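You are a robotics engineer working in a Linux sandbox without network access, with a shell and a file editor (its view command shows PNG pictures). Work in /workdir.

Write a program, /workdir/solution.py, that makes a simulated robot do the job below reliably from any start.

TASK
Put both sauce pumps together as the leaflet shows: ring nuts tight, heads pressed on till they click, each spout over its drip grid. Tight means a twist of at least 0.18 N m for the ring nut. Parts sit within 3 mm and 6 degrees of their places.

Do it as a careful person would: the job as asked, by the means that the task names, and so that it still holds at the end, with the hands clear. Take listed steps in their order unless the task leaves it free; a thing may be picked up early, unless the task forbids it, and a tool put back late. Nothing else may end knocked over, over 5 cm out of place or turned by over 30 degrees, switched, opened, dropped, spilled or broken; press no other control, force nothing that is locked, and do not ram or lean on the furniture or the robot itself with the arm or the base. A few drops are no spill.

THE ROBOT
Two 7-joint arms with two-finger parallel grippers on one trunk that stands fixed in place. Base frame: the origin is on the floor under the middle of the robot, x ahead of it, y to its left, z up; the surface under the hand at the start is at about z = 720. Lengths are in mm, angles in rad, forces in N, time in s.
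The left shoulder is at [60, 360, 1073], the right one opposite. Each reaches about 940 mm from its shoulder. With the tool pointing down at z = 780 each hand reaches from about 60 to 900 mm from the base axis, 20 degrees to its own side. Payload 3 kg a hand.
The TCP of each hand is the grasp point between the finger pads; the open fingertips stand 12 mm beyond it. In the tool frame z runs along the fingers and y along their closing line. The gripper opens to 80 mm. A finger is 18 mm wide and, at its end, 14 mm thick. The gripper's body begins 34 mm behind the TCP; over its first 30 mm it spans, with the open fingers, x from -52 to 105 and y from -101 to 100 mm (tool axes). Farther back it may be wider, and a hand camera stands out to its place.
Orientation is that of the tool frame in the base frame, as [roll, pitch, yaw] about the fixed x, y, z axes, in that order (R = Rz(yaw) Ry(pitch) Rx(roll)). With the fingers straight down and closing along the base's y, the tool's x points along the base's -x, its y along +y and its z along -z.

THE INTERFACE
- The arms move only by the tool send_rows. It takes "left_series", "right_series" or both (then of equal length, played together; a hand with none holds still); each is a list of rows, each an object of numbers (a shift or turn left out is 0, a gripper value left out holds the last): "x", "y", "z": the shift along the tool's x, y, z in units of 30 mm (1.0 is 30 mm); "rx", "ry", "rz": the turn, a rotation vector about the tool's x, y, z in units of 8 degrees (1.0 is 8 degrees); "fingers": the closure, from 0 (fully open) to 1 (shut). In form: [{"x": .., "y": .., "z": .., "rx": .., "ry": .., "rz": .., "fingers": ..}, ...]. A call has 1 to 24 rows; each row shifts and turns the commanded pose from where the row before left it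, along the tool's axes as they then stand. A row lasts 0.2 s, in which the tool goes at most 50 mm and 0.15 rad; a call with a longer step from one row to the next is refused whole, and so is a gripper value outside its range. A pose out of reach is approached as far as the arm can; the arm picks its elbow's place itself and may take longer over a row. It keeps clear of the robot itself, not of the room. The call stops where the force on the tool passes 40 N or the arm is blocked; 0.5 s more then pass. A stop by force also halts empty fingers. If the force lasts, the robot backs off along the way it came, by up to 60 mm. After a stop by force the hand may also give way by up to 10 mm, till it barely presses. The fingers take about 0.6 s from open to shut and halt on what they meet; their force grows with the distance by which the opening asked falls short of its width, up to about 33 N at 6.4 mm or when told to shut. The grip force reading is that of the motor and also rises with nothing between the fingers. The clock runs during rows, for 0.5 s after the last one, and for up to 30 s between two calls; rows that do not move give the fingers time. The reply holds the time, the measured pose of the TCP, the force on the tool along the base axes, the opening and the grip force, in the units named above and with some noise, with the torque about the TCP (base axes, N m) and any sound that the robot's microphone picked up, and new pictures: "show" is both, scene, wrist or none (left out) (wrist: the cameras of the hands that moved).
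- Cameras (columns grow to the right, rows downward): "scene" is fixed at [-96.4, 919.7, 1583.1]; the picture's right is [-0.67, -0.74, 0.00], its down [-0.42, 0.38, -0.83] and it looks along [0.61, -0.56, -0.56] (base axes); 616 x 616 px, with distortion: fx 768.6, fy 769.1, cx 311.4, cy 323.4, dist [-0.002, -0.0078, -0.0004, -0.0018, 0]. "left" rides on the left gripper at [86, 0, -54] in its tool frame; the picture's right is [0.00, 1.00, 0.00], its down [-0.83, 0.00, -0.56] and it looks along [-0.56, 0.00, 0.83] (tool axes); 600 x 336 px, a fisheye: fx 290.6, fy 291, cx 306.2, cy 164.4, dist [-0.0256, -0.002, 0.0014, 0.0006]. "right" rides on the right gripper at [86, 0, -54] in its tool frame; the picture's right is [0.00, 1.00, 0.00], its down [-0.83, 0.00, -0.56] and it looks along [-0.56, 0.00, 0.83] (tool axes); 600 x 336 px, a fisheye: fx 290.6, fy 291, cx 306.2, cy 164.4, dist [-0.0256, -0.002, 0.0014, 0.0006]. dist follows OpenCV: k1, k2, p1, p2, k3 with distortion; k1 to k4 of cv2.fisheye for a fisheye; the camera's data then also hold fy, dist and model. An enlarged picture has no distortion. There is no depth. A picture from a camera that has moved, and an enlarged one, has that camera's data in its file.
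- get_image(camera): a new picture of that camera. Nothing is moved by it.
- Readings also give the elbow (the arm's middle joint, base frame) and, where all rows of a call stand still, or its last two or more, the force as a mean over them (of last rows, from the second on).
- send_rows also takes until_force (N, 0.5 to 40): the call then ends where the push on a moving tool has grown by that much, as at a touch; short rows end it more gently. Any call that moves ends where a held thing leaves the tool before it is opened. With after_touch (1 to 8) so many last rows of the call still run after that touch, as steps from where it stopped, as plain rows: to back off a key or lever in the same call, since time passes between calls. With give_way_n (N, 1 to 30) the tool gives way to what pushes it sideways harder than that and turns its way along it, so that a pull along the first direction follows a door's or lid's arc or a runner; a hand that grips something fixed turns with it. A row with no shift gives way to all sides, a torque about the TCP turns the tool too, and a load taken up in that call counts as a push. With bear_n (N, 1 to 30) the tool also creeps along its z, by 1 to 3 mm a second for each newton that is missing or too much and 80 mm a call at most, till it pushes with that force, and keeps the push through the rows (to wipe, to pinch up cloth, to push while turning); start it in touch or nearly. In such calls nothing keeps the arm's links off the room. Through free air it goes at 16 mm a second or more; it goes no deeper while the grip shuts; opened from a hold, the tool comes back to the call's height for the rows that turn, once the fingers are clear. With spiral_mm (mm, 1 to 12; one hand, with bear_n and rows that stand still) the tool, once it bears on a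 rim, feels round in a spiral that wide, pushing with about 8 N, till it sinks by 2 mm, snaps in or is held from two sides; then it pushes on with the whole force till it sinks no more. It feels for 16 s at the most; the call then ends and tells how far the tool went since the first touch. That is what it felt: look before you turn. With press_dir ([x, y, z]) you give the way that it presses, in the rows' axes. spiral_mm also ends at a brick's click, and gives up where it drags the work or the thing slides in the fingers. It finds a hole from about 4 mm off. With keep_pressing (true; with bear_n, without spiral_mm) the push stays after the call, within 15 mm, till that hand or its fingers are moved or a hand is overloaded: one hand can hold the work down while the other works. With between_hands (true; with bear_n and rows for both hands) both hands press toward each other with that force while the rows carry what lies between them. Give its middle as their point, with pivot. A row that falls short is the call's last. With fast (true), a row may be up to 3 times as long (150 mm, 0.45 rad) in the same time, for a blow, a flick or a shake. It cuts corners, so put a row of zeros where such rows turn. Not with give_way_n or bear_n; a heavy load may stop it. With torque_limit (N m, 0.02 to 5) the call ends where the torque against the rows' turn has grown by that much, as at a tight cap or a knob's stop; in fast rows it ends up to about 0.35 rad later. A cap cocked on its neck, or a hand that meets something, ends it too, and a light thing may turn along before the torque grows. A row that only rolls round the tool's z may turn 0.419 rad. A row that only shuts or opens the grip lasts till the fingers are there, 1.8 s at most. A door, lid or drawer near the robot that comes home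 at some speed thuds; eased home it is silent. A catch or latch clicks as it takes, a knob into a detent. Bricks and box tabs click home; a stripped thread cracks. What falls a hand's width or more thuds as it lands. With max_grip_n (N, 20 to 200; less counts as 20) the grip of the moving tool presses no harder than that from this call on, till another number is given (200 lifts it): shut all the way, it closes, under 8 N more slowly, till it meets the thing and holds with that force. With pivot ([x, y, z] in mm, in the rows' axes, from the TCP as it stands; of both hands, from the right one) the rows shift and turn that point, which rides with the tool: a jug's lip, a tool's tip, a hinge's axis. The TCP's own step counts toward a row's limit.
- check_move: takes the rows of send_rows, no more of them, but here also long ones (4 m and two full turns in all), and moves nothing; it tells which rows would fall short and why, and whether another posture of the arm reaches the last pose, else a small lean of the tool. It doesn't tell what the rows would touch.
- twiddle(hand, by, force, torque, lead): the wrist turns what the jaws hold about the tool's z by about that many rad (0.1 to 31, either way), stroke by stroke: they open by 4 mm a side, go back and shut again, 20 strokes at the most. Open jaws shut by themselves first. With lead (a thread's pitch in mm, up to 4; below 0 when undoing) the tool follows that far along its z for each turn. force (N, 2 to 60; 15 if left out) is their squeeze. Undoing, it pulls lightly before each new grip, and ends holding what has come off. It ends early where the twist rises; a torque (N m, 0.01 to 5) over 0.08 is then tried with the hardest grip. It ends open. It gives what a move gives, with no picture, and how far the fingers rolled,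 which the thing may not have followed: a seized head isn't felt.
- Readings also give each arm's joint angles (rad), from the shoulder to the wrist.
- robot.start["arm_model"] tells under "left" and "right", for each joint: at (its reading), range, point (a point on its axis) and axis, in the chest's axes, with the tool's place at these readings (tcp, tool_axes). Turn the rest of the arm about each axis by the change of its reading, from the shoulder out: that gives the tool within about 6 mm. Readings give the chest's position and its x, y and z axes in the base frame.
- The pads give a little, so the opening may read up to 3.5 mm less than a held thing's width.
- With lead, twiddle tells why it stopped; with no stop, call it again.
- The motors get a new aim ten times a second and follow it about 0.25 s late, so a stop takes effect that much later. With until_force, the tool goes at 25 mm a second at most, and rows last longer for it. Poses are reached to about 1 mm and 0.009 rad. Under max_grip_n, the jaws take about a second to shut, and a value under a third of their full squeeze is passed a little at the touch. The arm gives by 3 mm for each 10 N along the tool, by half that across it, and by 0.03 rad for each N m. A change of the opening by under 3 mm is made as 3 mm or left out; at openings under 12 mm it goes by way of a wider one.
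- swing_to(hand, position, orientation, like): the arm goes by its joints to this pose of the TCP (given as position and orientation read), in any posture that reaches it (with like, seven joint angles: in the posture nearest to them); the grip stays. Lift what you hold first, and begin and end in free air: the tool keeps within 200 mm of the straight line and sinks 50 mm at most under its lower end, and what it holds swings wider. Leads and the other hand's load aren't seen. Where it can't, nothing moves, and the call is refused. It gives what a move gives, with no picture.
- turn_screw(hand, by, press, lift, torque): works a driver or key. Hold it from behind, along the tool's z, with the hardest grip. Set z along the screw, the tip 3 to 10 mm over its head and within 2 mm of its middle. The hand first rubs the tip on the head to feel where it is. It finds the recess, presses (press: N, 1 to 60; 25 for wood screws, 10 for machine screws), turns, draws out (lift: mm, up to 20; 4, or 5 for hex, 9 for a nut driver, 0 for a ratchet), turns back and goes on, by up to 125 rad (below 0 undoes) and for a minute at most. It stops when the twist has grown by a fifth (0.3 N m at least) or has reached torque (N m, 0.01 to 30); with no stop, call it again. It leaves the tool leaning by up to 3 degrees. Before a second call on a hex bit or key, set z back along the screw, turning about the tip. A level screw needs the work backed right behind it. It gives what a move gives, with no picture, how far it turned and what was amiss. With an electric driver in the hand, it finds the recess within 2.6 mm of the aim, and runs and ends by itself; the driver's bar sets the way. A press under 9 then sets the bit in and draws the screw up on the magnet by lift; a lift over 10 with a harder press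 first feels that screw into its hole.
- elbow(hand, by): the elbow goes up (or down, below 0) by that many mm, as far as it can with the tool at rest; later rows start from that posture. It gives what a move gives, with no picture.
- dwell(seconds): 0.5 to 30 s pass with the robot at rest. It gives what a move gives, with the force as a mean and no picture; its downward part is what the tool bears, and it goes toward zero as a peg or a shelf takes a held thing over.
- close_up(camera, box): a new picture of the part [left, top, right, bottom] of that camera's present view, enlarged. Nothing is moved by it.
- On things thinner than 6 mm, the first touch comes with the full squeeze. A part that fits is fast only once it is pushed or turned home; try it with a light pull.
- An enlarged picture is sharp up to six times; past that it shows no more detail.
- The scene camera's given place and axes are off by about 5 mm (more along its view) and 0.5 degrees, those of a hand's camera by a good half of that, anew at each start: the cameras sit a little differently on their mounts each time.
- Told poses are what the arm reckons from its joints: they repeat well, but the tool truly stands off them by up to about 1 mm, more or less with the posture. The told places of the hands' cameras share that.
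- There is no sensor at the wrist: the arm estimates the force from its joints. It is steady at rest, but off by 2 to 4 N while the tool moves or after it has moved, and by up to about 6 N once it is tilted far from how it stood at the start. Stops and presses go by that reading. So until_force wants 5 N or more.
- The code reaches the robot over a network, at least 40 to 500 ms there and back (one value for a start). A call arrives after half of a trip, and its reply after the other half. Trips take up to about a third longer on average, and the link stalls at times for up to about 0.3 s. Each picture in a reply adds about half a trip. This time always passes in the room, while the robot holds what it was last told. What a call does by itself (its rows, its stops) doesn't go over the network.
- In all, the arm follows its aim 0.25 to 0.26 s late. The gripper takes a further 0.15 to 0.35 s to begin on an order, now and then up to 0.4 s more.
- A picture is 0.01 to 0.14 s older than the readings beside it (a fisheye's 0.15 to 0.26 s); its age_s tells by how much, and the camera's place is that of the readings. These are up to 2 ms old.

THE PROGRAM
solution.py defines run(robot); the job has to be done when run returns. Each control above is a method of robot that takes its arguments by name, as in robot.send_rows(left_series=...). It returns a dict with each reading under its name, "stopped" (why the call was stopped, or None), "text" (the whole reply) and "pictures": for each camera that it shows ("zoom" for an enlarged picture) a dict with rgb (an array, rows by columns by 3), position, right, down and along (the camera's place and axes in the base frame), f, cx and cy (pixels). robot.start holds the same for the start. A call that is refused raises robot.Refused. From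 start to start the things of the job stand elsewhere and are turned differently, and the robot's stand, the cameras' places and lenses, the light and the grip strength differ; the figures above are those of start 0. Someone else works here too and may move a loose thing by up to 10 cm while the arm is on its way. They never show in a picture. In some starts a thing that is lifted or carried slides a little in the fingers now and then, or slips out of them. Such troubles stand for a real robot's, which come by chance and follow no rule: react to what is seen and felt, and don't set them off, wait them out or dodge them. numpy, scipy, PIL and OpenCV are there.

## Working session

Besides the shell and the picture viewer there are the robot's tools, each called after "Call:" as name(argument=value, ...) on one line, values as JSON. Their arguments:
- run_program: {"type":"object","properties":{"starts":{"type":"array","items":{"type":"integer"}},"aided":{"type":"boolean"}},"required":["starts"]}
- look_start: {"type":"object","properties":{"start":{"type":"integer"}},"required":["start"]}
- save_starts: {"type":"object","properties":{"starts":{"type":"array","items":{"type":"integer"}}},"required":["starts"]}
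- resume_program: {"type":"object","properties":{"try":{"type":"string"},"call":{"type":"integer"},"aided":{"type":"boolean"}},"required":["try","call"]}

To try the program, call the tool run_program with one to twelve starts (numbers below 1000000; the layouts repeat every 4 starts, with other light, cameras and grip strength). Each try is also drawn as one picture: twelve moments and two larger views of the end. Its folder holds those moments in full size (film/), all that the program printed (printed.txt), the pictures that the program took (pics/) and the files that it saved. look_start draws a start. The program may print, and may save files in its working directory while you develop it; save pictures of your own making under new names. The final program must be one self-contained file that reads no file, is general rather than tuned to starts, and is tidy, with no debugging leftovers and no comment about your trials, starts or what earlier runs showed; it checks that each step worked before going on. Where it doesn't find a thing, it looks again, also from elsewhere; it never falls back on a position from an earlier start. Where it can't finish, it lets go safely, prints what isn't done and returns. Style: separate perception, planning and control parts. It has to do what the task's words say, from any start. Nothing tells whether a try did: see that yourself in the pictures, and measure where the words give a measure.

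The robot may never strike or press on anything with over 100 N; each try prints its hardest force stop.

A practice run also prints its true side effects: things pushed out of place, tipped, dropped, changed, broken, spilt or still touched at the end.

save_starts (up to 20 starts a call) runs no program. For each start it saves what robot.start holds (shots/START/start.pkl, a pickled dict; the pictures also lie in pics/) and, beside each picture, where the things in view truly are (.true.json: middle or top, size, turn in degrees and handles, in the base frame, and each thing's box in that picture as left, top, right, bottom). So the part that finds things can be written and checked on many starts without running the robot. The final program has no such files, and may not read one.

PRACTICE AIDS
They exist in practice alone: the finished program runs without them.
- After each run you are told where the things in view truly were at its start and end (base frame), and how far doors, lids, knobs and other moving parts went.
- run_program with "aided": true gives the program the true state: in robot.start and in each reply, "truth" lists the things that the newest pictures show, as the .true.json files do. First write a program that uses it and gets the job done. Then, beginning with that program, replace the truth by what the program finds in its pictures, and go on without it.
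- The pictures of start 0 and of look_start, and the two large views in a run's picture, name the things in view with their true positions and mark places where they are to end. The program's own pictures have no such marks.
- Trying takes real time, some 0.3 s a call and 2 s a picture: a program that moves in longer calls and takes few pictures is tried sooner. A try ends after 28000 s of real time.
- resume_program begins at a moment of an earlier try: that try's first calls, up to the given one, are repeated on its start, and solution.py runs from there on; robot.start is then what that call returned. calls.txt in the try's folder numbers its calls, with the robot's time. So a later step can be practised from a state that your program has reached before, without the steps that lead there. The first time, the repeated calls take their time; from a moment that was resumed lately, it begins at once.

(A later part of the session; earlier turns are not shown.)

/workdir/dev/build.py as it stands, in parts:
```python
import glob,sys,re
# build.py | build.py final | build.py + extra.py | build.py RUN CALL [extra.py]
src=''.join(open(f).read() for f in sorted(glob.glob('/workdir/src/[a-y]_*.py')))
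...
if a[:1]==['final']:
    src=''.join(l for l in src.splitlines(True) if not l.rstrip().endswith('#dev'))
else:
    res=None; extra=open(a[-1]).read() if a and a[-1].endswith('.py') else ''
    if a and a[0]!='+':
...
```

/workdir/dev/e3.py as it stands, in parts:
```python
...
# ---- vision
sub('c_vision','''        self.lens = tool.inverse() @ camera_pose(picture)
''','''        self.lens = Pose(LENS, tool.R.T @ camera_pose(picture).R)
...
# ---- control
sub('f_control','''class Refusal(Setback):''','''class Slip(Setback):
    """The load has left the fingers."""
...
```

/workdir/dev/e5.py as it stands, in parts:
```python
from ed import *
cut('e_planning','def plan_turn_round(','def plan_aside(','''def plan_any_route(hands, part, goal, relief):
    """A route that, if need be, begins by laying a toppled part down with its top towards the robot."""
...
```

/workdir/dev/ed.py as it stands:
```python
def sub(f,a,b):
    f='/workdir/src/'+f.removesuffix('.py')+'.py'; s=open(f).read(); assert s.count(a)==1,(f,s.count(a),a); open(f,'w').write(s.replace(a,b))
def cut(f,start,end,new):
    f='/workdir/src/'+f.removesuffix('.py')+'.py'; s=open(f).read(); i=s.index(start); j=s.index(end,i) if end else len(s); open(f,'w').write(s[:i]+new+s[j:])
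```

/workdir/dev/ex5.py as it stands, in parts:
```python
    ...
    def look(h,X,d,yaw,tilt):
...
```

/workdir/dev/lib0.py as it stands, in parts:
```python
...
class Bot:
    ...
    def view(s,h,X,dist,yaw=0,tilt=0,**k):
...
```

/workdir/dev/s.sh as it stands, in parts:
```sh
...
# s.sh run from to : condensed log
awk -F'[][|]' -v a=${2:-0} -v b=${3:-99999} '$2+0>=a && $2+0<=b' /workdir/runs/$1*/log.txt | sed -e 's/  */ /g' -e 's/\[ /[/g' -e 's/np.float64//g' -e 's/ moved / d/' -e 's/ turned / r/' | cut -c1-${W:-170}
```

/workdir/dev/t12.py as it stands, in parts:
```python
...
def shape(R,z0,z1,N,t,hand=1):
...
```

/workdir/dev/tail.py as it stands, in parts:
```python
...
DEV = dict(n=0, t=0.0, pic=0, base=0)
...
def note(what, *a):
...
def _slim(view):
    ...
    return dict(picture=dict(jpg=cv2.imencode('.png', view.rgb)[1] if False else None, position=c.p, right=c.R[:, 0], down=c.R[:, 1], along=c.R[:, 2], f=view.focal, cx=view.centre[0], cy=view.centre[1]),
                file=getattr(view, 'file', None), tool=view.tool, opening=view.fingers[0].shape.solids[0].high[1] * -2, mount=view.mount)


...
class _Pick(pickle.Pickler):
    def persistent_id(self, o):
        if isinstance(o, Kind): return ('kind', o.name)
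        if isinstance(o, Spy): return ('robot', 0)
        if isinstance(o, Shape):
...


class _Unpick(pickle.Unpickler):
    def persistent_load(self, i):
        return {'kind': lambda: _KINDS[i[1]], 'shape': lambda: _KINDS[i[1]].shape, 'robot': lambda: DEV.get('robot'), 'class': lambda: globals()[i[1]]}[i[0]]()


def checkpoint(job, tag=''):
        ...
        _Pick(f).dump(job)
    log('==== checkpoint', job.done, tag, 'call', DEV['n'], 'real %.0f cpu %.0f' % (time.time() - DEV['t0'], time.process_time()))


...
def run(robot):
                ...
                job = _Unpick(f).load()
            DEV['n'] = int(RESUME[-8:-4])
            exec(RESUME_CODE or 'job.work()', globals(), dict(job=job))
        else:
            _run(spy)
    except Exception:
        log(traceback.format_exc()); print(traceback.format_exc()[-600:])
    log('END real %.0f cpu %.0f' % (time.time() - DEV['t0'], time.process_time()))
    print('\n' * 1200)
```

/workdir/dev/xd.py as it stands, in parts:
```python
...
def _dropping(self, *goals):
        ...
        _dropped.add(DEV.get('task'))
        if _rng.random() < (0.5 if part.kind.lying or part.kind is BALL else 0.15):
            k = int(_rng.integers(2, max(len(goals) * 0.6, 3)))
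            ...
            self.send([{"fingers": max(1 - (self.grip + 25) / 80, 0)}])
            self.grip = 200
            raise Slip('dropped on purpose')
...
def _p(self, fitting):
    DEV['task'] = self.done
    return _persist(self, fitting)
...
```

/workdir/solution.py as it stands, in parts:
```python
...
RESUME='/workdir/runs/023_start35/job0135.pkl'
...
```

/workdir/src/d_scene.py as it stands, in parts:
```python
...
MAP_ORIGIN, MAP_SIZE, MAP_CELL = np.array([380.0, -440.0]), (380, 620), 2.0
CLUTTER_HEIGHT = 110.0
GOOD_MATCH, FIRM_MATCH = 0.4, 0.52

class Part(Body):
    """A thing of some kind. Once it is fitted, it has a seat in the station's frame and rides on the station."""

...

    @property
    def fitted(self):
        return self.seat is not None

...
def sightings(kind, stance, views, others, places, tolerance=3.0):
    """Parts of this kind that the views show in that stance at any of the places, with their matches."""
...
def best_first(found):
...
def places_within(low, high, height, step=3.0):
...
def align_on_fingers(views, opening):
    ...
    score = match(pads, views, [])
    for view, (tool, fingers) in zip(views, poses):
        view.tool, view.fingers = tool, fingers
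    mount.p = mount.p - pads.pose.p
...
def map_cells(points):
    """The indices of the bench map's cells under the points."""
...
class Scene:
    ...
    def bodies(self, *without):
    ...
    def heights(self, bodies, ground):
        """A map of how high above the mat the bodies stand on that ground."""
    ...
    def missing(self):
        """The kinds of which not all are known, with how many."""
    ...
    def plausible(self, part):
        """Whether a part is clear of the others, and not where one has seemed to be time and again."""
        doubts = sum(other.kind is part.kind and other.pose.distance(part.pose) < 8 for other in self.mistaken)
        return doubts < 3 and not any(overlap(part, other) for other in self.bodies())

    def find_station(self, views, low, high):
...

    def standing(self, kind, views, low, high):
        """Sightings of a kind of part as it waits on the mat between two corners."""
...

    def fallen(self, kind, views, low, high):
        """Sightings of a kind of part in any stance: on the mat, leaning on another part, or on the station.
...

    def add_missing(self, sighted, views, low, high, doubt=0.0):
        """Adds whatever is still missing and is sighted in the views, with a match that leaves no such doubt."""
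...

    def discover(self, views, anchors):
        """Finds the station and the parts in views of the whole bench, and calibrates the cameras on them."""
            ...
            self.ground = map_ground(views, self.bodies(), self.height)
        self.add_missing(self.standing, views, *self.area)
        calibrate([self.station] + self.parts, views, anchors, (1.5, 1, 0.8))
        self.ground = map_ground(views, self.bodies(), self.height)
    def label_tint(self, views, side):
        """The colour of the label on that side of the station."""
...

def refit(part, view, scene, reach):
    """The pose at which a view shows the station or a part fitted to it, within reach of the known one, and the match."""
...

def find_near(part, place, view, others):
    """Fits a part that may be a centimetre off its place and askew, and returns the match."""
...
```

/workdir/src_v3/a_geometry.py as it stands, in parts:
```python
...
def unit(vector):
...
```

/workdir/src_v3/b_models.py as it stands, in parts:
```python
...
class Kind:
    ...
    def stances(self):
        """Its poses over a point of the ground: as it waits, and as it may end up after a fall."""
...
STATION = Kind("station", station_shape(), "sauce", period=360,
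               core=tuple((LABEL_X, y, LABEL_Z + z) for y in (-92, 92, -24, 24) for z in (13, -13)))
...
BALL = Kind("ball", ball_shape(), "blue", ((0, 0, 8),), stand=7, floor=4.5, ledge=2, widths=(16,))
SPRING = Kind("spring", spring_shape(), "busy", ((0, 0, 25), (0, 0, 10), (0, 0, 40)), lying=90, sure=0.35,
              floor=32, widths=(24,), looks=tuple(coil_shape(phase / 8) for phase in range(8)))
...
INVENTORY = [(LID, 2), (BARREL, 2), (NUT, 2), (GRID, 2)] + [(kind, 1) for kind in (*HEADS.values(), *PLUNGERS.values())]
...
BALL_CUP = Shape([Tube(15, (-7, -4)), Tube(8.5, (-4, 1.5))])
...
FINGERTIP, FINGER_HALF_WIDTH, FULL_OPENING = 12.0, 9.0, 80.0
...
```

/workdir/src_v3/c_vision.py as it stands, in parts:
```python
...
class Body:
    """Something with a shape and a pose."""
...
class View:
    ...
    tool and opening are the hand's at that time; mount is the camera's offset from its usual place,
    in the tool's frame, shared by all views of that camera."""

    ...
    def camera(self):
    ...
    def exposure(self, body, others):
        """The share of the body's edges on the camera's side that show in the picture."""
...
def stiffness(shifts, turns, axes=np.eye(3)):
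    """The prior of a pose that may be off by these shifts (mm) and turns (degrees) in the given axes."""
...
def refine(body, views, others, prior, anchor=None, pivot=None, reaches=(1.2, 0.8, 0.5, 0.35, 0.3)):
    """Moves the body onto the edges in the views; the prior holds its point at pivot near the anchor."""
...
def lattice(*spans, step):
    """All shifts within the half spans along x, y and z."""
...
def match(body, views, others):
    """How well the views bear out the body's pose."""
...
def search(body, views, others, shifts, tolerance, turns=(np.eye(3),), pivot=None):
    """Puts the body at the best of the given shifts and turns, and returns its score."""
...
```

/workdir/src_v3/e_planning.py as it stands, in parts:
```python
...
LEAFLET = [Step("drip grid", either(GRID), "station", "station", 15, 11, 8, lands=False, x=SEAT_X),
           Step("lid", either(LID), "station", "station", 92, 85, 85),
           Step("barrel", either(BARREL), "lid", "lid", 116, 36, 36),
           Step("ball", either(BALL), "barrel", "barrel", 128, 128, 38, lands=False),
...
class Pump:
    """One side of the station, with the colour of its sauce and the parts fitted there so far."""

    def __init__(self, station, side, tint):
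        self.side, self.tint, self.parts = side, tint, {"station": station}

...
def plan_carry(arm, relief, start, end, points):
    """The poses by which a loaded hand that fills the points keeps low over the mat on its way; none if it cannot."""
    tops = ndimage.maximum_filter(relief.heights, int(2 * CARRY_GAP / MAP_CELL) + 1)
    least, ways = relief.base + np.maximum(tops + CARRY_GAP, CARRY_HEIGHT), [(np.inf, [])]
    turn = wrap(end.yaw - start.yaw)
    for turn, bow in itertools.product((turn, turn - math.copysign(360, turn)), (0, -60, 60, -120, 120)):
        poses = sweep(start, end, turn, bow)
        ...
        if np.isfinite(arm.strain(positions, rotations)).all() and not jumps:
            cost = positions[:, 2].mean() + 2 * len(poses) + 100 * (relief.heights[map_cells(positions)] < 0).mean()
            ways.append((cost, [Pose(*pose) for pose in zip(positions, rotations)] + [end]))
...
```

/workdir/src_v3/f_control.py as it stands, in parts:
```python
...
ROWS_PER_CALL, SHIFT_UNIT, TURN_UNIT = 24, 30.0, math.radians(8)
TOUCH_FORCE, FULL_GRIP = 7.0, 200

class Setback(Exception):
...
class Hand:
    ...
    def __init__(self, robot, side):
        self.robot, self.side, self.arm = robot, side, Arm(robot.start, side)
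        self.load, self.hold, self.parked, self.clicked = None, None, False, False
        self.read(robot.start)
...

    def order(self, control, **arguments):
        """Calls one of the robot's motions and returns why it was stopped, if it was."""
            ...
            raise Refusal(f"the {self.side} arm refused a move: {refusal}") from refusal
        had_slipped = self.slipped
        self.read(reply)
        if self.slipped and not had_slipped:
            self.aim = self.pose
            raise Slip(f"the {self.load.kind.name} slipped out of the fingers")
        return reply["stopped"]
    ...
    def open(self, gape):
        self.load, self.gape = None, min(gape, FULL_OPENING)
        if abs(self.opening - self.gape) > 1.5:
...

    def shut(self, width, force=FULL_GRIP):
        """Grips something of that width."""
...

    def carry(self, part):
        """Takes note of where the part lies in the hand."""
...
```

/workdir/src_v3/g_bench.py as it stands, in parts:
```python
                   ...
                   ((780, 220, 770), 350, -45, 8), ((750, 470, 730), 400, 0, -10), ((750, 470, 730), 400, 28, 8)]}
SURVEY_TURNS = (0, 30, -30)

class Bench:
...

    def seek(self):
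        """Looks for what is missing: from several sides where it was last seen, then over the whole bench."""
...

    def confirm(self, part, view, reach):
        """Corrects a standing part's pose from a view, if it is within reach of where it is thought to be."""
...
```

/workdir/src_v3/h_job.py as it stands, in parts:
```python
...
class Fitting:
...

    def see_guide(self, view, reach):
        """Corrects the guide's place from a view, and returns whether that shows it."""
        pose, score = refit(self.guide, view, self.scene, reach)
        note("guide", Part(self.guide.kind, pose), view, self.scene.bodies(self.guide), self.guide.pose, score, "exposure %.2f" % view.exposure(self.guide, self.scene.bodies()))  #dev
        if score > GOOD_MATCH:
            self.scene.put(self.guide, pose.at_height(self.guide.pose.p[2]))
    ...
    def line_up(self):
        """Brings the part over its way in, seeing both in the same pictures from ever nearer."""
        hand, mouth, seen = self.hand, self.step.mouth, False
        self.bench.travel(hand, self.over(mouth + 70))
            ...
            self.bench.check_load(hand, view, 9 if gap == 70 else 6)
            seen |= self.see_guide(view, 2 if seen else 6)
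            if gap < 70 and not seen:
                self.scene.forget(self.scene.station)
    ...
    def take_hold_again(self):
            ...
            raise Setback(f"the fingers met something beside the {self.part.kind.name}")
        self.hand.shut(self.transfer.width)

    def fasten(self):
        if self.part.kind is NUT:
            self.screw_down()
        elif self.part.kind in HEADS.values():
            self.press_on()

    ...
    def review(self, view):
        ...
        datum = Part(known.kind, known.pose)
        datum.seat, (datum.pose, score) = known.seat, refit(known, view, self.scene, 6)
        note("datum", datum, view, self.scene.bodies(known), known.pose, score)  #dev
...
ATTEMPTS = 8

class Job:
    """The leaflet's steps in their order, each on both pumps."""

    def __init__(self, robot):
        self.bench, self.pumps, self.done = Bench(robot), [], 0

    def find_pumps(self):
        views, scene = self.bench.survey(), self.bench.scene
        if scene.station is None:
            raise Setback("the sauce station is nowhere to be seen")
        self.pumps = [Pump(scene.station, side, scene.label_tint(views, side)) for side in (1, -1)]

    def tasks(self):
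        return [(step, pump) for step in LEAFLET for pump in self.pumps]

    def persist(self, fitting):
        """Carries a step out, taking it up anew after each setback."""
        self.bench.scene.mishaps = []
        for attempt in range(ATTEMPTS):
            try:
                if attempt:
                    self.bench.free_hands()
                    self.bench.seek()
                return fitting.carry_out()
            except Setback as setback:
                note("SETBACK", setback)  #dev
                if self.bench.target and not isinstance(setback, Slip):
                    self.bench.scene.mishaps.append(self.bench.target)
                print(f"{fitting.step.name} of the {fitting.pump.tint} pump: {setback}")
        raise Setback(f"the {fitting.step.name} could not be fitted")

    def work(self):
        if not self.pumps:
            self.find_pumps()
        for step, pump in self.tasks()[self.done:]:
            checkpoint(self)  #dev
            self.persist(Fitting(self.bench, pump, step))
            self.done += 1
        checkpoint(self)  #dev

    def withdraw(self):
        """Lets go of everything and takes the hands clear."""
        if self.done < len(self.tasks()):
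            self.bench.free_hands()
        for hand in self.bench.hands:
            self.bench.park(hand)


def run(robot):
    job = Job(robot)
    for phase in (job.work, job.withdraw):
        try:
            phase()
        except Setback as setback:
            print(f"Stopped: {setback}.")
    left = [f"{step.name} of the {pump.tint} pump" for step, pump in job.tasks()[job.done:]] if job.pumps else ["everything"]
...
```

```bash
cd /workdir/dev; cat > e7.py <<'E'
from ed import *
# --- guide from the last two views
cut('d_scene','def refit(','def find_near(','''def refit(part, views, scene, reach):
    """The pose at which views show the station or a part fitted to it, within reach of the known one, and the match."""
    others, trials, step = scene.bodies(part), [], 1.2 if part.kind is STATION else 0.8
    prior = stiffness((reach / 2, reach / 2, 0.7), (0.02, 0.02, 60 / part.shape.extent if part.kind.period else 0.02))
    for afar in {False, reach > 2}:
        probe = Body(part.shape, part.pose)
        if afar:
            search(probe, views, others, lattice(reach, reach, 0, step=step), step)
        refine(probe, views, others, prior, part.pose, reaches=(1.5 * step, step, 0.5, 0.35, 0.3))
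        trials.append((match(probe, views, others) - 0.03 * afar, probe.pose))
    score, pose = max(trials, key=lambda trial: trial[0])
    return pose, score


''')
sub('h_job','refit(known, view, self.scene, 6)','refit(known, [view], self.scene, 6)')
sub('h_job','''    def see_guide(self, view, reach):
        """Corrects the guide's place from a view, and returns whether that shows it."""
        pose, score = refit(self.guide, view, self.scene, reach)
        note("guide", Part(self.guide.kind, pose), view, self.scene.bodies(self.guide), self.guide.pose, score, "exposure %.2f" % view.exposure(self.guide, self.scene.bodies()))  #dev
''','''    def see_guide(self, views, reach):
        """Corrects the guide's place from views, and returns whether they show it."""
        pose, score = refit(self.guide, views, self.scene, reach)
        note("guide", Part(self.guide.kind, pose), views[-1], self.scene.bodies(self.guide), self.guide.pose, score)  #dev
''')
sub('h_job',"hand, mouth, seen = self.hand, self.step.mouth, False","hand, mouth, seen, views = self.hand, self.step.mouth, False, []")
sub('h_job',"""            seen |= self.see_guide(view, 2 if seen else 6)
""","""            view.screens.append(Body(self.part.shape, self.part.pose))
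            views.append(view)
            seen |= self.see_guide(views[-2:], 2 if seen else 6)
""")
import re
for f in ('c_vision','d_scene'):
    p=f'/workdir/src/{f}.py'; s=open(p).read(); s=s.replace('.fingers','.screens').replace('(tool, fingers)','(tool, screens)').replace('= tool, fingers','= tool, screens'); open(p,'w').write(s)
s=open('tail.py').read().replace('view.fingers','view.screens'); open('tail.py','w').write(s)
sub('c_vision','''in the tool's frame, shared by all views of that camera."""''','''in the tool's frame, shared by all views of that camera; screens are what the hand had before the camera."""''')

# --- seeking
cut('d_scene','    def add_missing(','    def discover(','''    def admit(self, found, doubt=0.0):
        """Adds those of the sighted parts that are missing, if their matches leave no such doubt."""
        for score, part in best_first(found):
            if part.kind in dict(self.missing()) and score > part.kind.sure + doubt and self.plausible(part):
                self.parts.append(part)
                if part.kind is BALL and abs(part.pose.p[2] - self.height - BALL.stand) < 0.5:
                    self.cups.append(Body(BALL_CUP, part.pose))

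    def recover(self, views, low, high):
        """Adds what has gone missing and shows beyond doubt between two corners, and returns all sightings."""
        if self.astray:
            self.find_station(views, low, high)
        if self.astray:
            return []
        found = [pair for kind, _ in self.missing() for pair in self.fallen(kind, views, low, high)]
        self.admit(found, DOUBT)
        return found

''')
sub('d_scene',"""        self.add_missing(self.standing, views, *self.area)
""","""        for kind in [kind for kind, _ in INVENTORY] * 2:
            if kind in dict(self.missing()):
                self.admit(sightings(kind, kind.stances[0], views, self.bodies(), places_within(*self.area, self.height)))
""")
cut('d_scene','    def standing(','    def fallen(','')
sub('d_scene',"GOOD_MATCH, FIRM_MATCH = 0.4, 0.52","GOOD_MATCH, FIRM_MATCH, DOUBT = 0.4, 0.52, 0.1")
sub('d_scene',"return doubts < 3 and","return doubts < 2 and")
cut('g_bench','    def seek(','    def confirm(','''    def seek(self, turn):
        """Looks for what is missing: from several sides where it was last seen, then all over the bench.

        Doubtful sightings count only once there is nowhere else to look."""
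        scene, views, found = self.scene, [], []
        near, scene.last_seen = scene.last_seen, None
        while near is not None and scene.missing() and len(views) < 4:
            hand = min(self.hands, key=lambda hand: np.linalg.norm(near - hand.arm.shoulder) + 60 * hand.parked)
            self.look_at(hand, near, span=340, avoid=[unit(near - view.camera.p) for view in views])
            views.append(hand.photograph())
            if len(views) > 1:
                found = scene.recover(views, near[:2] - 130, near[:2] + 130)
        if scene.missing():
            views, (low, high) = [view for hand in self.hands for view in self.look_round(hand, turn)], scene.area
            scene.admit(found + scene.recover(views, low - [0, 100], high + [40, 100]))

''')
sub('g_bench',"SURVEY_TURNS = (0, 30, -30)","SURVEY_TURNS = (0, 30, -30, 15, -15)")
sub('h_job',"self.bench.seek()","self.bench.seek(SURVEY_TURNS[(attempt - 1) % len(SURVEY_TURNS)])")

# --- grip
sub('f_control',"TOUCH_FORCE, FULL_GRIP = 7.0, 200","TOUCH_FORCE, FULL_GRIP, SQUEEZE = 7.0, 200, 4.5")
cut('f_control','    def shut(','    def carry(','''    def shut(self, width, force=None):
        """Grips something of that width: with a given force, or else by shutting just enough to hold it."""
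        least = 0 if force else width - SQUEEZE
        self.send([{"fingers": 1 - least / FULL_OPENING}], max_grip_n=force or FULL_GRIP)
        self.grip = self.opening
        if abs(self.grip - width) > SQUEEZE - 1.3:
            raise Setback(f"the {self.side} fingers shut to {self.grip:.0f} mm on a part of {width:.0f} mm")

''')
cut('f_control','    @property\n    def slipped(','    def order(','')
sub('f_control',"""        had_slipped = self.slipped
        self.read(reply)
        if self.slipped and not had_slipped:
            self.aim = self.pose
""","""        self.read(reply)
        if self.load and not self.slipped and (self.opening < self.grip - 2 or "left the tool" in reply["text"]):
            self.aim, self.slipped = self.pose, True
""")
sub('f_control',"self.load, self.hold, self.parked, self.clicked = None, None, False, False","self.load, self.hold, self.slipped, self.parked, self.clicked = None, None, False, False, False")
sub('f_control',"self.load, self.gape = None, min(gape, FULL_OPENING)","self.load, self.slipped, self.gape = None, False, min(gape, FULL_OPENING)")
sub('h_job',"""        self.hand.shut(self.transfer.width)

    def fasten(self):
""","""
    def fasten(self):
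        if self.step.fastened:
            self.hand.shut(self.transfer.width, FULL_GRIP)
""")

# --- carry over the bare mat
sub('e_planning','''    least, ways = relief.base''','''    littered = ndimage.distance_transform_edt((relief.heights >= 0) & (relief.heights < 1)) * MAP_CELL < 35
    least, ways = relief.base''')
sub('e_planning',"(0, -60, 60, -120, 120)","range(-120, 121, 30)")
sub('e_planning',"cost = positions[:, 2].mean() + 2 * len(poses) + 100 * (relief.heights[map_cells(positions)] < 0).mean()",
 "cells = map_cells(positions)\n            cost = positions[:, 2].mean() + 2 * len(poses) + 4 * littered[cells].sum() + 8 * (relief.heights[cells] < 0).sum()")
sub('e_planning',"keeps low over the mat on its way; none if it cannot.","keeps low and over the bare mat; none if it cannot.")

# --- go on with the other pump
cut('h_job','class Job:','    def persist(','''class Job:
    """The leaflet's steps in their order, each on both pumps."""

    def __init__(self, robot):
        self.bench, self.pumps = Bench(robot), []

    def find_pumps(self):
        views, scene = self.bench.survey(), self.bench.scene
        if scene.station is None:
            raise Setback("the sauce station is nowhere to be seen")
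        self.pumps = [Pump(scene.station, side, scene.label_tint(views, side)) for side in (1, -1)]

''')
cut('h_job','    def persist(',None,'''    def persist(self, fitting):
        """Carries a step out, taking it up anew after each setback, and returns whether it is done."""
        self.bench.scene.mishaps = []
        for attempt in range(ATTEMPTS):
            try:
                if attempt:
                    self.bench.free_hands()
                    self.bench.seek(SURVEY_TURNS[(attempt - 1) % len(SURVEY_TURNS)])
                fitting.carry_out()
                return True
            except Setback as setback:
                note("SETBACK", setback)  #dev
                if self.bench.target and not isinstance(setback, Slip):
                    self.bench.scene.mishaps.append(self.bench.target)
                print(f"{fitting.step.name} of the {fitting.pump.tint} pump: {setback}")
        self.bench.free_hands()
        return False

    def work(self):
        """Takes each pump as far as it will go."""
        if not self.pumps:  #dev
            self.find_pumps()  #dev
        self.find_pumps()  #final
        for step, pump in itertools.product(LEAFLET, self.pumps):
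            checkpoint(self) if pump.to_do[:1] == [step] else 0  #dev
            if pump.to_do[:1] == [step] and self.persist(Fitting(self.bench, pump, step)):
                pump.to_do.remove(step)
        checkpoint(self)  #dev

    def withdraw(self):
        """Lets go of everything and takes the hands clear."""
        self.bench.free_hands()
        for hand in self.bench.hands:
            self.bench.park(hand)

    def report(self):
        left = [f"{step.name} of the {pump.tint} pump" for pump in self.pumps for step in pump.to_do]
        if left or not self.pumps:
            return "Not done: " + (", ".join(left) or "everything") + "."
        return "Both pumps are put together."


def run(robot):
    job = Job(robot)
    for phase in (job.work, job.withdraw):
        try:
            phase()
        except Setback as setback:
            print(f"Stopped: {setback}.")
    print(job.report())
''')
sub('e_planning','''with the colour of its sauce and the parts fitted there so far."""''','''with the colour of its sauce, the parts fitted there so far and the steps yet to do."""''')
sub('e_planning','''self.side, self.tint, self.parts = side, tint, {"station": station}''','''self.side, self.tint, self.parts, self.to_do = side, tint, {"station": station}, list(LEAFLET)''')
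s=open('tail.py').read()
s=s.replace("job.done, tag","18 - sum(len(p.to_do) for p in job.pumps), tag")
s=s.replace("        if isinstance(o, Spy): return","        if isinstance(o, Step): return ('step', LEAFLET.index(o))\n        if isinstance(o, Spy): return")
s=s.replace("return {'kind':","return {'step': lambda: LEAFLET[i[1]], 'kind':")
s=s.replace("            DEV['n'] = int(RESUME[-8:-4])\n","""            DEV['n'] = int(RESUME[-8:-4])
            if hasattr(job, 'done'):
                for k, p in enumerate(job.pumps): p.to_do = LEAFLET[(job.done + 1 - k) // 2:]
                for h in job.bench.hands: h.slipped = False
                for p in job.bench.scene.bodies(): p.pose.R = Rotation.from_matrix(p.pose.R).as_matrix()
                del job.done
""")
open('tail.py','w').write(s)
s=open('xd.py').read().replace("DEV['task'] = self.done","DEV['task'] = id(fitting.step), fitting.pump.side").replace("self.grip = 200","self.slipped = True"); open('xd.py','w').write(s)
s=open('build.py').read()
s=s.replace("""if not l.rstrip().endswith('#dev'))
else:
""","""if not l.rstrip().endswith('#dev')).replace('  #final','')
else:
    src=''.join(l for l in src.splitlines(True) if not l.rstrip().endswith('#final'))
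""")
open('build.py','w').write(s)
E
python3 e7.py; cd ..; python3 dev/build.py final; python3 dev/build.py; grep -n "free_hands" -A14 src/g_bench.py | tail -15; cd dev; python3 t7.py 0 | tail -5
```

```text
2177 lines
2355 lines
170:    def free_hands(self):
171-        """Draws the hands up out of the work and puts back what they hold."""
172-        for hand in self.hands:
173-            if hand.slipped:
174-                self.scene.forget(hand.load)
175-            if hand.slipped or not hand.load:
176-                hand.open(hand.gape)
177-            rise = min(Relief(self.scene, hand.load).top + 10 - hand.pose.apply(hand.outline())[:, 2].min(), 100)
178-            if rise > 0:
179-                hand.move(hand.arm.within_reach(hand.pose.raised(rise)))
180-            if hand.load:
181-                self.set_down(hand, plan_put_back(hand, self.scene, self.origin))
0 lid r c10.4/10.4 tilt 35 off 7 yaw 45 53 slack 11 17  0.3s
0 ng nut l c1.7/1.7 tilt 10 off 0 yaw -20 -7 slack 169 100  1.1s
0 ng nut l c3.0/3.0 tilt -0 off 0 yaw -50 -17 slack 32 33  0.4s
0 collar l c3.4/3.4 tilt 25 off 0 yaw 30 -17 slack 55 142  1.2s
0 collar l c3.4/3.4 tilt -15 off 0 yaw -90 -127 slack 38 49  0.5s
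```

```bash
cd /workdir/dev; python3 - <<'E'
from ed import *
sub('h_job',"""        self.bench.free_hands()
        for hand in self.bench.hands:""","""        if any(pump.to_do for pump in self.pumps):
            self.bench.free_hands()
        for hand in self.bench.hands:""")
sub('h_job',"""        self.bench.free_hands()
        return False
""","""        self.bench.free_hands()
        return False
""")
s=open('xd.py').read().replace("(0.5 if part.kind.lying or part.kind is BALL else 0.15)","(0.8 if part.kind is SPRING else 0.3 if part.kind.lying or part.kind is BALL else 0.15)"); open('xd.py','w').write(s)
E
cd ..; python3 dev/build.py + dev/xd.py
```

```text
2381 lines
```

Call:
run_program(starts=[33,35,36,38])

```text
start 33: the program ran to its end; ended at 772 s after 516 calls; force stops 0; side effects: none; picture: runs/025_start33/film.png
truly, at the start (base frame, mm): sauce station middle [790.0, 208.0, 769.0], turned -94.0 degrees; drip grid middle [637.0, 274.0, 730.0], turned -101.0 degrees; pump lid middle [845.0, 405.0, 738.0], turned -87.0 degrees; pump barrel middle [945.0, 540.0, 766.0], turned -116.0 degrees; valve ball middle [586.0, 194.0, 738.0], turned -70.0 degrees; spring middle [789.0, -148.0, 748.0], turned -104.0 degrees; plunger middle [707.0, 564.0, 762.0], turned -64.0 degrees; portion collar middle [741.0, 28.0, 729.0], turned -104.0 degrees; drip grid middle [607.0, 67.0, 730.0], turned -87.0 degrees; pump lid middle [844.0, -31.0, 738.0], turned -72.0 degrees; pump barrel middle [868.0, -183.0, 769.0], turned -94.0 degrees; valve ball middle [602.0, 152.0, 738.0], turned -70.0 degrees; spring middle [703.0, -140.0, 748.0], turned -72.0 degrees; plunger middle [815.0, 535.0, 762.0], turned -101.0 degrees; portion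 collar middle [662.0, 57.0, 729.0], turned -104.0 degrees; ring nut middle [741.0, 411.0, 736.0], turned -81.0 degrees
truly, at the end (base frame, mm): sauce station middle [790.0, 208.0, 769.0], turned -94.0 degrees; drip grid middle [728.0, 154.0, 738.0], turned -94.0 degrees; pump lid middle [822.0, 264.0, 823.0], turned -4.0 degrees; pump barrel middle [821.0, 264.0, 805.0], turned -90.0 degrees; valve ball middle [586.0, 194.0, 738.0], turned -69.0 degrees; spring middle [820.0, 263.0, 791.0], turned -63.0 degrees; plunger middle [740.0, 584.0, 731.0], turned -18.0 degrees; portion collar middle [738.0, 40.0, 729.0], turned -106.0 degrees; drip grid middle [736.0, 270.0, 738.0], turned -91.0 degrees; pump lid middle [815.0, 149.0, 823.0], turned -94.0 degrees; pump barrel middle [750.0, 9.0, 741.0], turned -86.0 degrees; valve ball middle [821.0, 264.0, 769.0], turned -38.0 degrees; spring middle [653.0, -56.0, 735.0], turned 54.0 degrees; plunger middle [815.0, 535.0, 762.0], turned -101.0 degrees; portion collar middle [662.0, 57.0, 729.0], turned -104.0 degrees; ring nut middle [741.0, 411.0, 736.0], turned -81.0 degrees
rrel of the yellow pump: there is no way to bring the barrel to its place
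barrel of the yellow pump: there is no way to bring the barrel to its place
barrel of the yellow pump: there is no way to bring the barrel to its place
barrel of the yellow pump: there is no way to bring the barrel to its place
spring of the red pump: dropped on purpose
spring of the red pump: the spring slipped out of the fingers
plunger of the red pump: dropped on purpose
plunger of the red pump: there is no way to bring the red plunger to its place
plunger of the red pump: there is no way to bring the red plunger to its place
plunger of the red pump: there is no way to bring the red plunger to its place
plunger of the red pump: there is no way to bring the red plunger to its place
plunger of the red pump: there is no way to bring the red plunger to its place
plunger of the red pump: there is no way to bring the red plunger to its place
plunger of the red pump: there is no way to bring the red plunger to its place
Not done: plunger of the red pump, ring nut of the red pump, collar of the red pump, head of the red pump, barrel of the yellow pump, ball of the yellow pump, spring of the yellow pump, plunger of the yellow pump, ring nut of the yellow pump, collar of the yellow pump, head of the yellow pump.

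start 35: the program ran to its end; ended at 1483 s after 1023 calls; force stops 0; side effects: none; picture: runs/025_start35/film.png
truly, at the start (base frame, mm): sauce station middle [816.0, 198.0, 769.0], turned -96.0 degrees; drip grid middle [641.0, 326.0, 730.0], turned -64.0 degrees; pump lid middle [881.0, 426.0, 738.0], turned -99.0 degrees; pump barrel middle [886.0, 535.0, 769.0], turned -103.0 degrees; valve ball middle [632.0, 204.0, 738.0], turned -110.0 degrees; spring middle [796.0, -148.0, 748.0], turned -65.0 degrees; plunger middle [734.0, 559.0, 762.0], turned -104.0 degrees; portion collar middle [740.0, -3.0, 729.0], turned -105.0 degrees; drip grid middle [611.0, 75.0, 730.0], turned -83.0 degrees; pump lid middle [871.0, -20.0, 738.0], turned -102.0 degrees; pump barrel middle [858.0, -142.0, 769.0], turned -61.0 degrees; valve ball middle [617.0, 163.0, 738.0], turned -110.0 degrees; spring middle [751.0, -177.0, 748.0], turned -85.0 degrees; plunger middle [802.0, 573.0, 762.0], turned -89.0 degrees; portion collar middle [673.0, 108.0, 729.0], turned -89.0 degrees; ring nut middle [764.0, 422.0, 736.0], turned -58.0 degrees
truly, at the end (base frame, mm): sauce station middle [816.0, 198.0, 769.0], turned -96.0 degrees; drip grid middle [752.0, 146.0, 738.0], turned -96.0 degrees; pump lid middle [850.0, 253.0, 823.0], turned 174.0 degrees; valve ball middle [850.0, 253.0, 769.0], turned 74.0 degrees; spring middle [851.0, 253.0, 791.0], turned -19.0 degrees; plunger middle [850.0, 254.0, 856.0], turned 55.0 degrees; portion collar middle [839.0, 138.0, 861.0], turned -150.0 degrees; drip grid middle [763.0, 262.0, 738.0], turned -96.0 degrees; pump lid middle [839.0, 138.0, 823.0], turned 174.0 degrees; pump barrel middle [850.0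, 253.0, 805.0], turned -29.0 degrees; valve ball middle [839.0, 138.0, 769.0], turned -136.0 degrees; spring middle [840.0, 137.0, 791.0], turned 112.0 degrees; plunger middle [839.0, 138.0, 856.0], turned -169.0 degrees; portion collar middle [850.0, 253.0, 861.0], turned -94.0 degrees; ring nut middle [839.0, 138.0, 842.0], turned 147.0 degrees; pump head middle [812.0, 257.0, 894.0], turned -95.0 degrees
barrel of the red pump: the barrel slipped out of the fingers
barrel of the yellow pump: dropped on purpose
spring of the red pump: the spring slipped out of the fingers
spring of the red pump: dropped on purpose
spring of the red pump: the spring slipped out of the fingers
Both pumps are put together.

start 36: the program ran to its end; ended at 1879 s after 1216 calls; force stops 9, the hardest at 42 N; side effects: none; picture: runs/025_start36/film.png
truly, at the start (base frame, mm): sauce station middle [767.0, 184.0, 769.0], turned -87.0 degrees; drip grid middle [618.0, 369.0, 730.0], turned -89.0 degrees; pump lid middle [864.0, 407.0, 738.0], turned -76.0 degrees; pump barrel middle [858.0, 547.0, 769.0], turned -106.0 degrees; valve ball middle [590.0, 227.0, 738.0], turned -100.0 degrees; spring middle [775.0, -67.0, 748.0], turned -104.0 degrees; plunger middle [733.0, 469.0, 762.0], turned -91.0 degrees; portion collar middle [755.0, 16.0, 729.0], turned -83.0 degrees; drip grid middle [617.0, 45.0, 730.0], turned -71.0 degrees; pump lid middle [866.0, -31.0, 738.0], turned -95.0 degrees; pump barrel middle [853.0, -172.0, 769.0], turned -101.0 degrees; valve ball middle [582.0, 184.0, 738.0], turned -100.0 degrees; spring middle [711.0, -128.0, 748.0], turned -108.0 degrees; plunger middle [796.0, 568.0, 762.0], turned -99.0 degrees; portion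 collar middle [715.0, 33.0, 729.0], turned -85.0 degrees; ring nut middle [714.0, 388.0, 736.0], turned -116.0 degrees
truly, at the end (base frame, mm): sauce station middle [767.0, 184.0, 769.0], turned -87.0 degrees; drip grid middle [711.0, 124.0, 738.0], turned -87.0 degrees; pump lid middle [794.0, 243.0, 823.0], turned -87.0 degrees; pump barrel middle [794.0, 243.0, 805.0], turned -147.0 degrees; valve ball middle [799.0, 127.0, 769.0], turned 43.0 degrees; spring middle [795.0, 243.0, 791.0], turned -117.0 degrees; plunger middle [793.0, 243.0, 856.0], turned -121.0 degrees; portion collar middle [793.0, 243.0, 861.0], turned -122.0 degrees; drip grid middle [705.0, 239.0, 738.0], turned -87.0 degrees; pump lid middle [799.0, 127.0, 823.0], turned -88.0 degrees; pump barrel middle [799.0, 127.0, 805.0], turned 108.0 degrees; valve ball middle [794.0, 243.0, 769.0], turned -13.0 degrees; spring middle [800.0, 127.0, 791.0], turned 138.0 degrees; plunger middle [798.0, 127.0, 856.0], turned 163.0 degrees; portion collar middle [799.0, 127.0, 861.0], turned -172.0 degrees; ring nut middle [794.0, 243.0, 842.0], turned 75.0 degrees
barrel of the red pump: dropped on purpose
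ball of the yellow pump: the ball is not where it was
spring of the red pump: dropped on purpose
plunger of the red pump: dropped on purpose
plunger of the yellow pump: dropped on purpose
head of the red pump: the head does not click
head of the red pump: the head does not click
head of the red pump: the head does not click
head of the red pump: the head does not click
head of the red pump: the head does not click
head of the red pump: the head does not click
head of the red pump: the head does not click
head of the red pump: the head does not click
Not done: head of the red pump.

start 38: the program ran to its end; ended at 2023 s after 1207 calls; force stops 0; side effects: none; picture: runs/025_start38/film.png
truly, at the start (base frame, mm): sauce station middle [820.0, 188.0, 769.0], turned -104.0 degrees; drip grid middle [598.0, 346.0, 730.0], turned -91.0 degrees; pump lid middle [890.0, 416.0, 738.0], turned -94.0 degrees; pump barrel middle [875.0, 562.0, 769.0], turned -89.0 degrees; valve ball middle [588.0, 192.0, 738.0], turned -56.0 degrees; spring middle [779.0, -140.0, 748.0], turned -113.0 degrees; plunger middle [785.0, 425.0, 762.0], turned -121.0 degrees; portion collar middle [779.0, 5.0, 729.0], turned -111.0 degrees; drip grid middle [620.0, 86.0, 730.0], turned -89.0 degrees; pump lid middle [879.0, -42.0, 738.0], turned -94.0 degrees; pump barrel middle [888.0, -143.0, 769.0], turned -125.0 degrees; valve ball middle [613.0, 155.0, 738.0], turned -56.0 degrees; spring middle [779.0, -188.0, 748.0], turned -98.0 degrees; plunger middle [746.0, 534.0, 762.0], turned -57.0 degrees; portion collar middle [731.0, 16.0, 729.0], turned -74.0 degrees; ring nut middle [700.0, 368.0, 736.0], turned -88.0 degrees
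truly, at the end (base frame, mm): sauce station middle [820.0, 188.0, 769.0], turned -104.0 degrees; drip grid middle [748.0, 146.0, 738.0], turned -104.0 degrees; pump lid middle [862.0, 237.0, 823.0], turned -105.0 degrees; pump barrel middle [862.0, 236.0, 805.0], turned -134.0 degrees; valve ball middle [833.0, 124.0, 769.0], turned 15.0 degrees; spring middle [863.0, 237.0, 791.0], turned -134.0 degrees; plunger middle [862.0, 237.0, 856.0], turned 136.0 degrees; portion collar middle [833.0, 124.0, 861.0], turned -135.0 degrees; drip grid middle [778.0, 258.0, 738.0], turned -104.0 degrees; pump lid middle [833.0, 124.0, 823.0], turned -105.0 degrees; pump barrel middle [833.0, 124.0, 805.0], turned -67.0 degrees; valve ball middle [862.0, 236.0, 769.0], turned 158.0 degrees; spring middle [834.0, 124.0, 791.0], turned -143.0 degrees; plunger middle [833.0, 124.0, 856.0], turned 171.0 degrees; portion collar middle [861.0, 237.0, 861.0], turned -101.0 degrees; ring nut middle [862.0, 237.0, 842.0], turned 128.0 degrees
barrel of the red pump: dropped on purpose
ball of the yellow pump: dropped on purpose
spring of the red pump: dropped on purpose
spring of the yellow pump: the spring is not where it was
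spring of the yellow pump: dropped on purpose
plunger of the yellow pump: dropped on purpose
ring nut of the yellow pump: dropped on purpose
collar of the red pump: dropped on purpose
Both pumps are put together.
```

```bash
cd /workdir; grep -n -B7 -A1 "slipped" runs/025_start3[35]/log.txt | sed -e 's/  */ /g' -e 's/runs.025_start//' -e 's/.log.txt//' -e 's/np.float64//' | cut -c1-190
```

```text
33-377-[433|637] * confirm spring 0.90 at [ 790. -147.9 723. ] moved [ 0. -0.7 0. ] turned [-0. 0. 0.] lean 0.0 o0433_2
33-378-[434|638] send_ r 1 [ 790.5 -148.3 795.9] F [-1.7 -0.3 1.1] M [ 0.04 -0.15 -0.07] w 34.3 
33-379-[435|640] send_ r 8 {'until_force': 7.0} [ 789.8 -147.7 767.7] F [-1. -0.4 1.1] M [-0.01 -0.13 -0.15] w 34.3 
33-380-[436|642] send_ r 1 {'max_grip_n': 200, 'fingers': (0.76)} [ 789.8 -147.8 767.6] F [-1. -0.6 2.5] M [ 0.05 -0.13 -0.13] w 23.5 
33-381-[437|642] send_ r 1 [ 790.4 -148.9 797.1] F [-0.9 0.6 1.1] M [ 0.02 -0.09 -0.33] w 23.5 
33-382-[437|642] * carry 13 [30. 46. 46. 46. 25.]
33-383-[438|644] send_ r 13 [706.1 -69.3 814.3] F [-0.3 -0.8 0.3] M [ 0.22 -0.17 -0.19] w 19.1 STOP:stopped in row 6 (right hand): the held thing left the tool; the commanded pose is now the
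33:384:[438|644] * SETBACK the spring slipped out of the fingers
33-385-[439|645] send_ r 1 {'fingers': (0.57)} [706.4 -69.5 814.3] F [-0.1 -1. 0.1] M [ 0.23 -0.16 -0.18] w 34.1 
--
35-201-[235|318] * confirm barrel 0.98 at [693. 44.3 722.7] moved [-0. 0.3 0. ] turned [-0. -0. 0.] lean 0.0 o0235_0
35-202-[236|319] send_ l 1 [692.8 43.4 838.2] F [-2.1 -1.3 -0.1] M [ 0.33 -0.2 0.06] w 48.3 
35-203-[237|321] send_ l 6 {'until_force': 7.0} [692.9 44.3 818.2] F [-1.2 -1.4 0.3] M [ 0.29 -0.33 0.2 ] w 48.3 
35-204-[238|322] send_ l 1 {'max_grip_n': 200, 'fingers': (0.57)} [692.9 44.4 818.2] F [-1.2 -1.3 0.1] M [ 0.3 -0.35 0.18] w 37.8 
35-205-[239|323] send_ l 1 [692.6 44.4 847.3] F [-1.9 -2.2 -0.8] M [ 0.4 -0.45 0. ] w 37.8 
35-206-[239|323] * carry 19 [ 32. 32. 32. 43. 115. 161. 186.]
35-207-[240|326] send_ l 19 [741.4 236.1 929. ] F [-0.5 0.6 -0.9] M [ 0.16 -0.2 -0.13] w 33.3 STOP:stopped in row 13 (left hand): the held thing left the tool; the commanded pose is now the 
35:208:[240|326] * SETBACK the barrel slipped out of the fingers
35-209-[241|327] send_ l 1 {'fingers': (0.39)} [741.6 235.9 928.9] F [-0.8 -0.1 -1.5] M [ 0.24 -0.22 -0.14] w 49.3 
--
35-379-[428|569] send_ l 1 [ 750.1 -175.6 797.3] F [-0.8 -0.4 -0.6] M [ 0.33 -0.27 0.02] w 33.6 
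35-380-[429|571] send_ l 7 {'until_force': 7.0} [ 749.6 -175.7 769. ] F [-0.2 -0.5 -0.3] M [ 0.47 -0.21 0.12] w 33.6 
35-381-[430|572] send_ l 1 [ 750.5 -176.5 769. ] F [-0.7 -0.9 -0.6] M [ 0.57 -0.36 0.14] w 33.6 
35-382-[431|573] send_ l 1 [ 750.7 -176.5 769.3] F [-0.8 -0.7 -0.5] M [ 0.58 -0.35 0.14] w 33.6 
35-383-[432|574] send_ l 1 [ 750.7 -176. 769.8] F [-0.6 0.7 -1.5] M [ 0.33 -0.3 0. ] w 33.6 
35-384-[433|575] send_ l 1 {'max_grip_n': 200, 'fingers': (0.76)} [ 750.7 -175.8 769.5] F [ 0.1 0.3 -1.2] M [ 0.37 -0.26 -0.07] w 23.7 
35-385-[434|576] send_ l 1 [ 750.6 -175.3 799. ] F [-1.6 1. -0.3] M [ 0.38 -0.2 -0.01] w 17.6 
35:386:[434|576] * SETBACK the spring slipped out of the fingers
35-387-[435|577] send_ l 1 {'fingers': (0.57)} [ 750.6 -175.8 799.5] F [-0.8 -0.1 -2.1] M [ 0.29 -0.36 -0.05] w 33.6 
--
35-432-[484|659] * confirm spring 0.86 at [ 796.6 -146.6 722.7] moved [-0.1 0.2 0. ] turned [ 0. 0. -0.] lean 0.0 o0484_8
35-433-[485|660] send_ r 1 [ 796.3 -146.7 795.2] F [-0.2 1.1 2.2] M [-0.06 0.07 0.22] w 34.2 
35-434-[486|663] send_ r 7 {'until_force': 7.0} [ 796.9 -146.6 767.4] F [0.2 1. 2.8] M [ 0.02 -0.07 0.09] w 34.2 
35-435-[487|664] send_ r 1 {'max_grip_n': 200, 'fingers': (0.76)} [ 796.9 -146.7 767.2] F [0.2 1. 2.9] M [ 0.03 -0.07 0.1 ] w 23.7 
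35-436-[488|666] send_ r 1 [ 798. -146.2 797.8] F [-1.4 1.5 2.1] M [-0.19 -0.1 0.05] w 23.7 
35-437-[488|666] * carry 14 [31. 30. 46. 46. 30.]
35-438-[489|668] send_ r 14 [727.3 -45.1 813.3] F [-0.2 1.3 4. ] M [-0.07 0.18 0.12] w 19.5 STOP:stopped in row 7 (right hand): the held thing left the tool; the commanded pose is now the me
35:439:[489|668] * SETBACK the spring slipped out of the fingers
35-440-[490|670] send_ r 1 {'fingers': (0.57)} [726.8 -44.9 812.6] F [0.2 0.6 3.3] M [0. 0.25 0.12] w 33.6 
```

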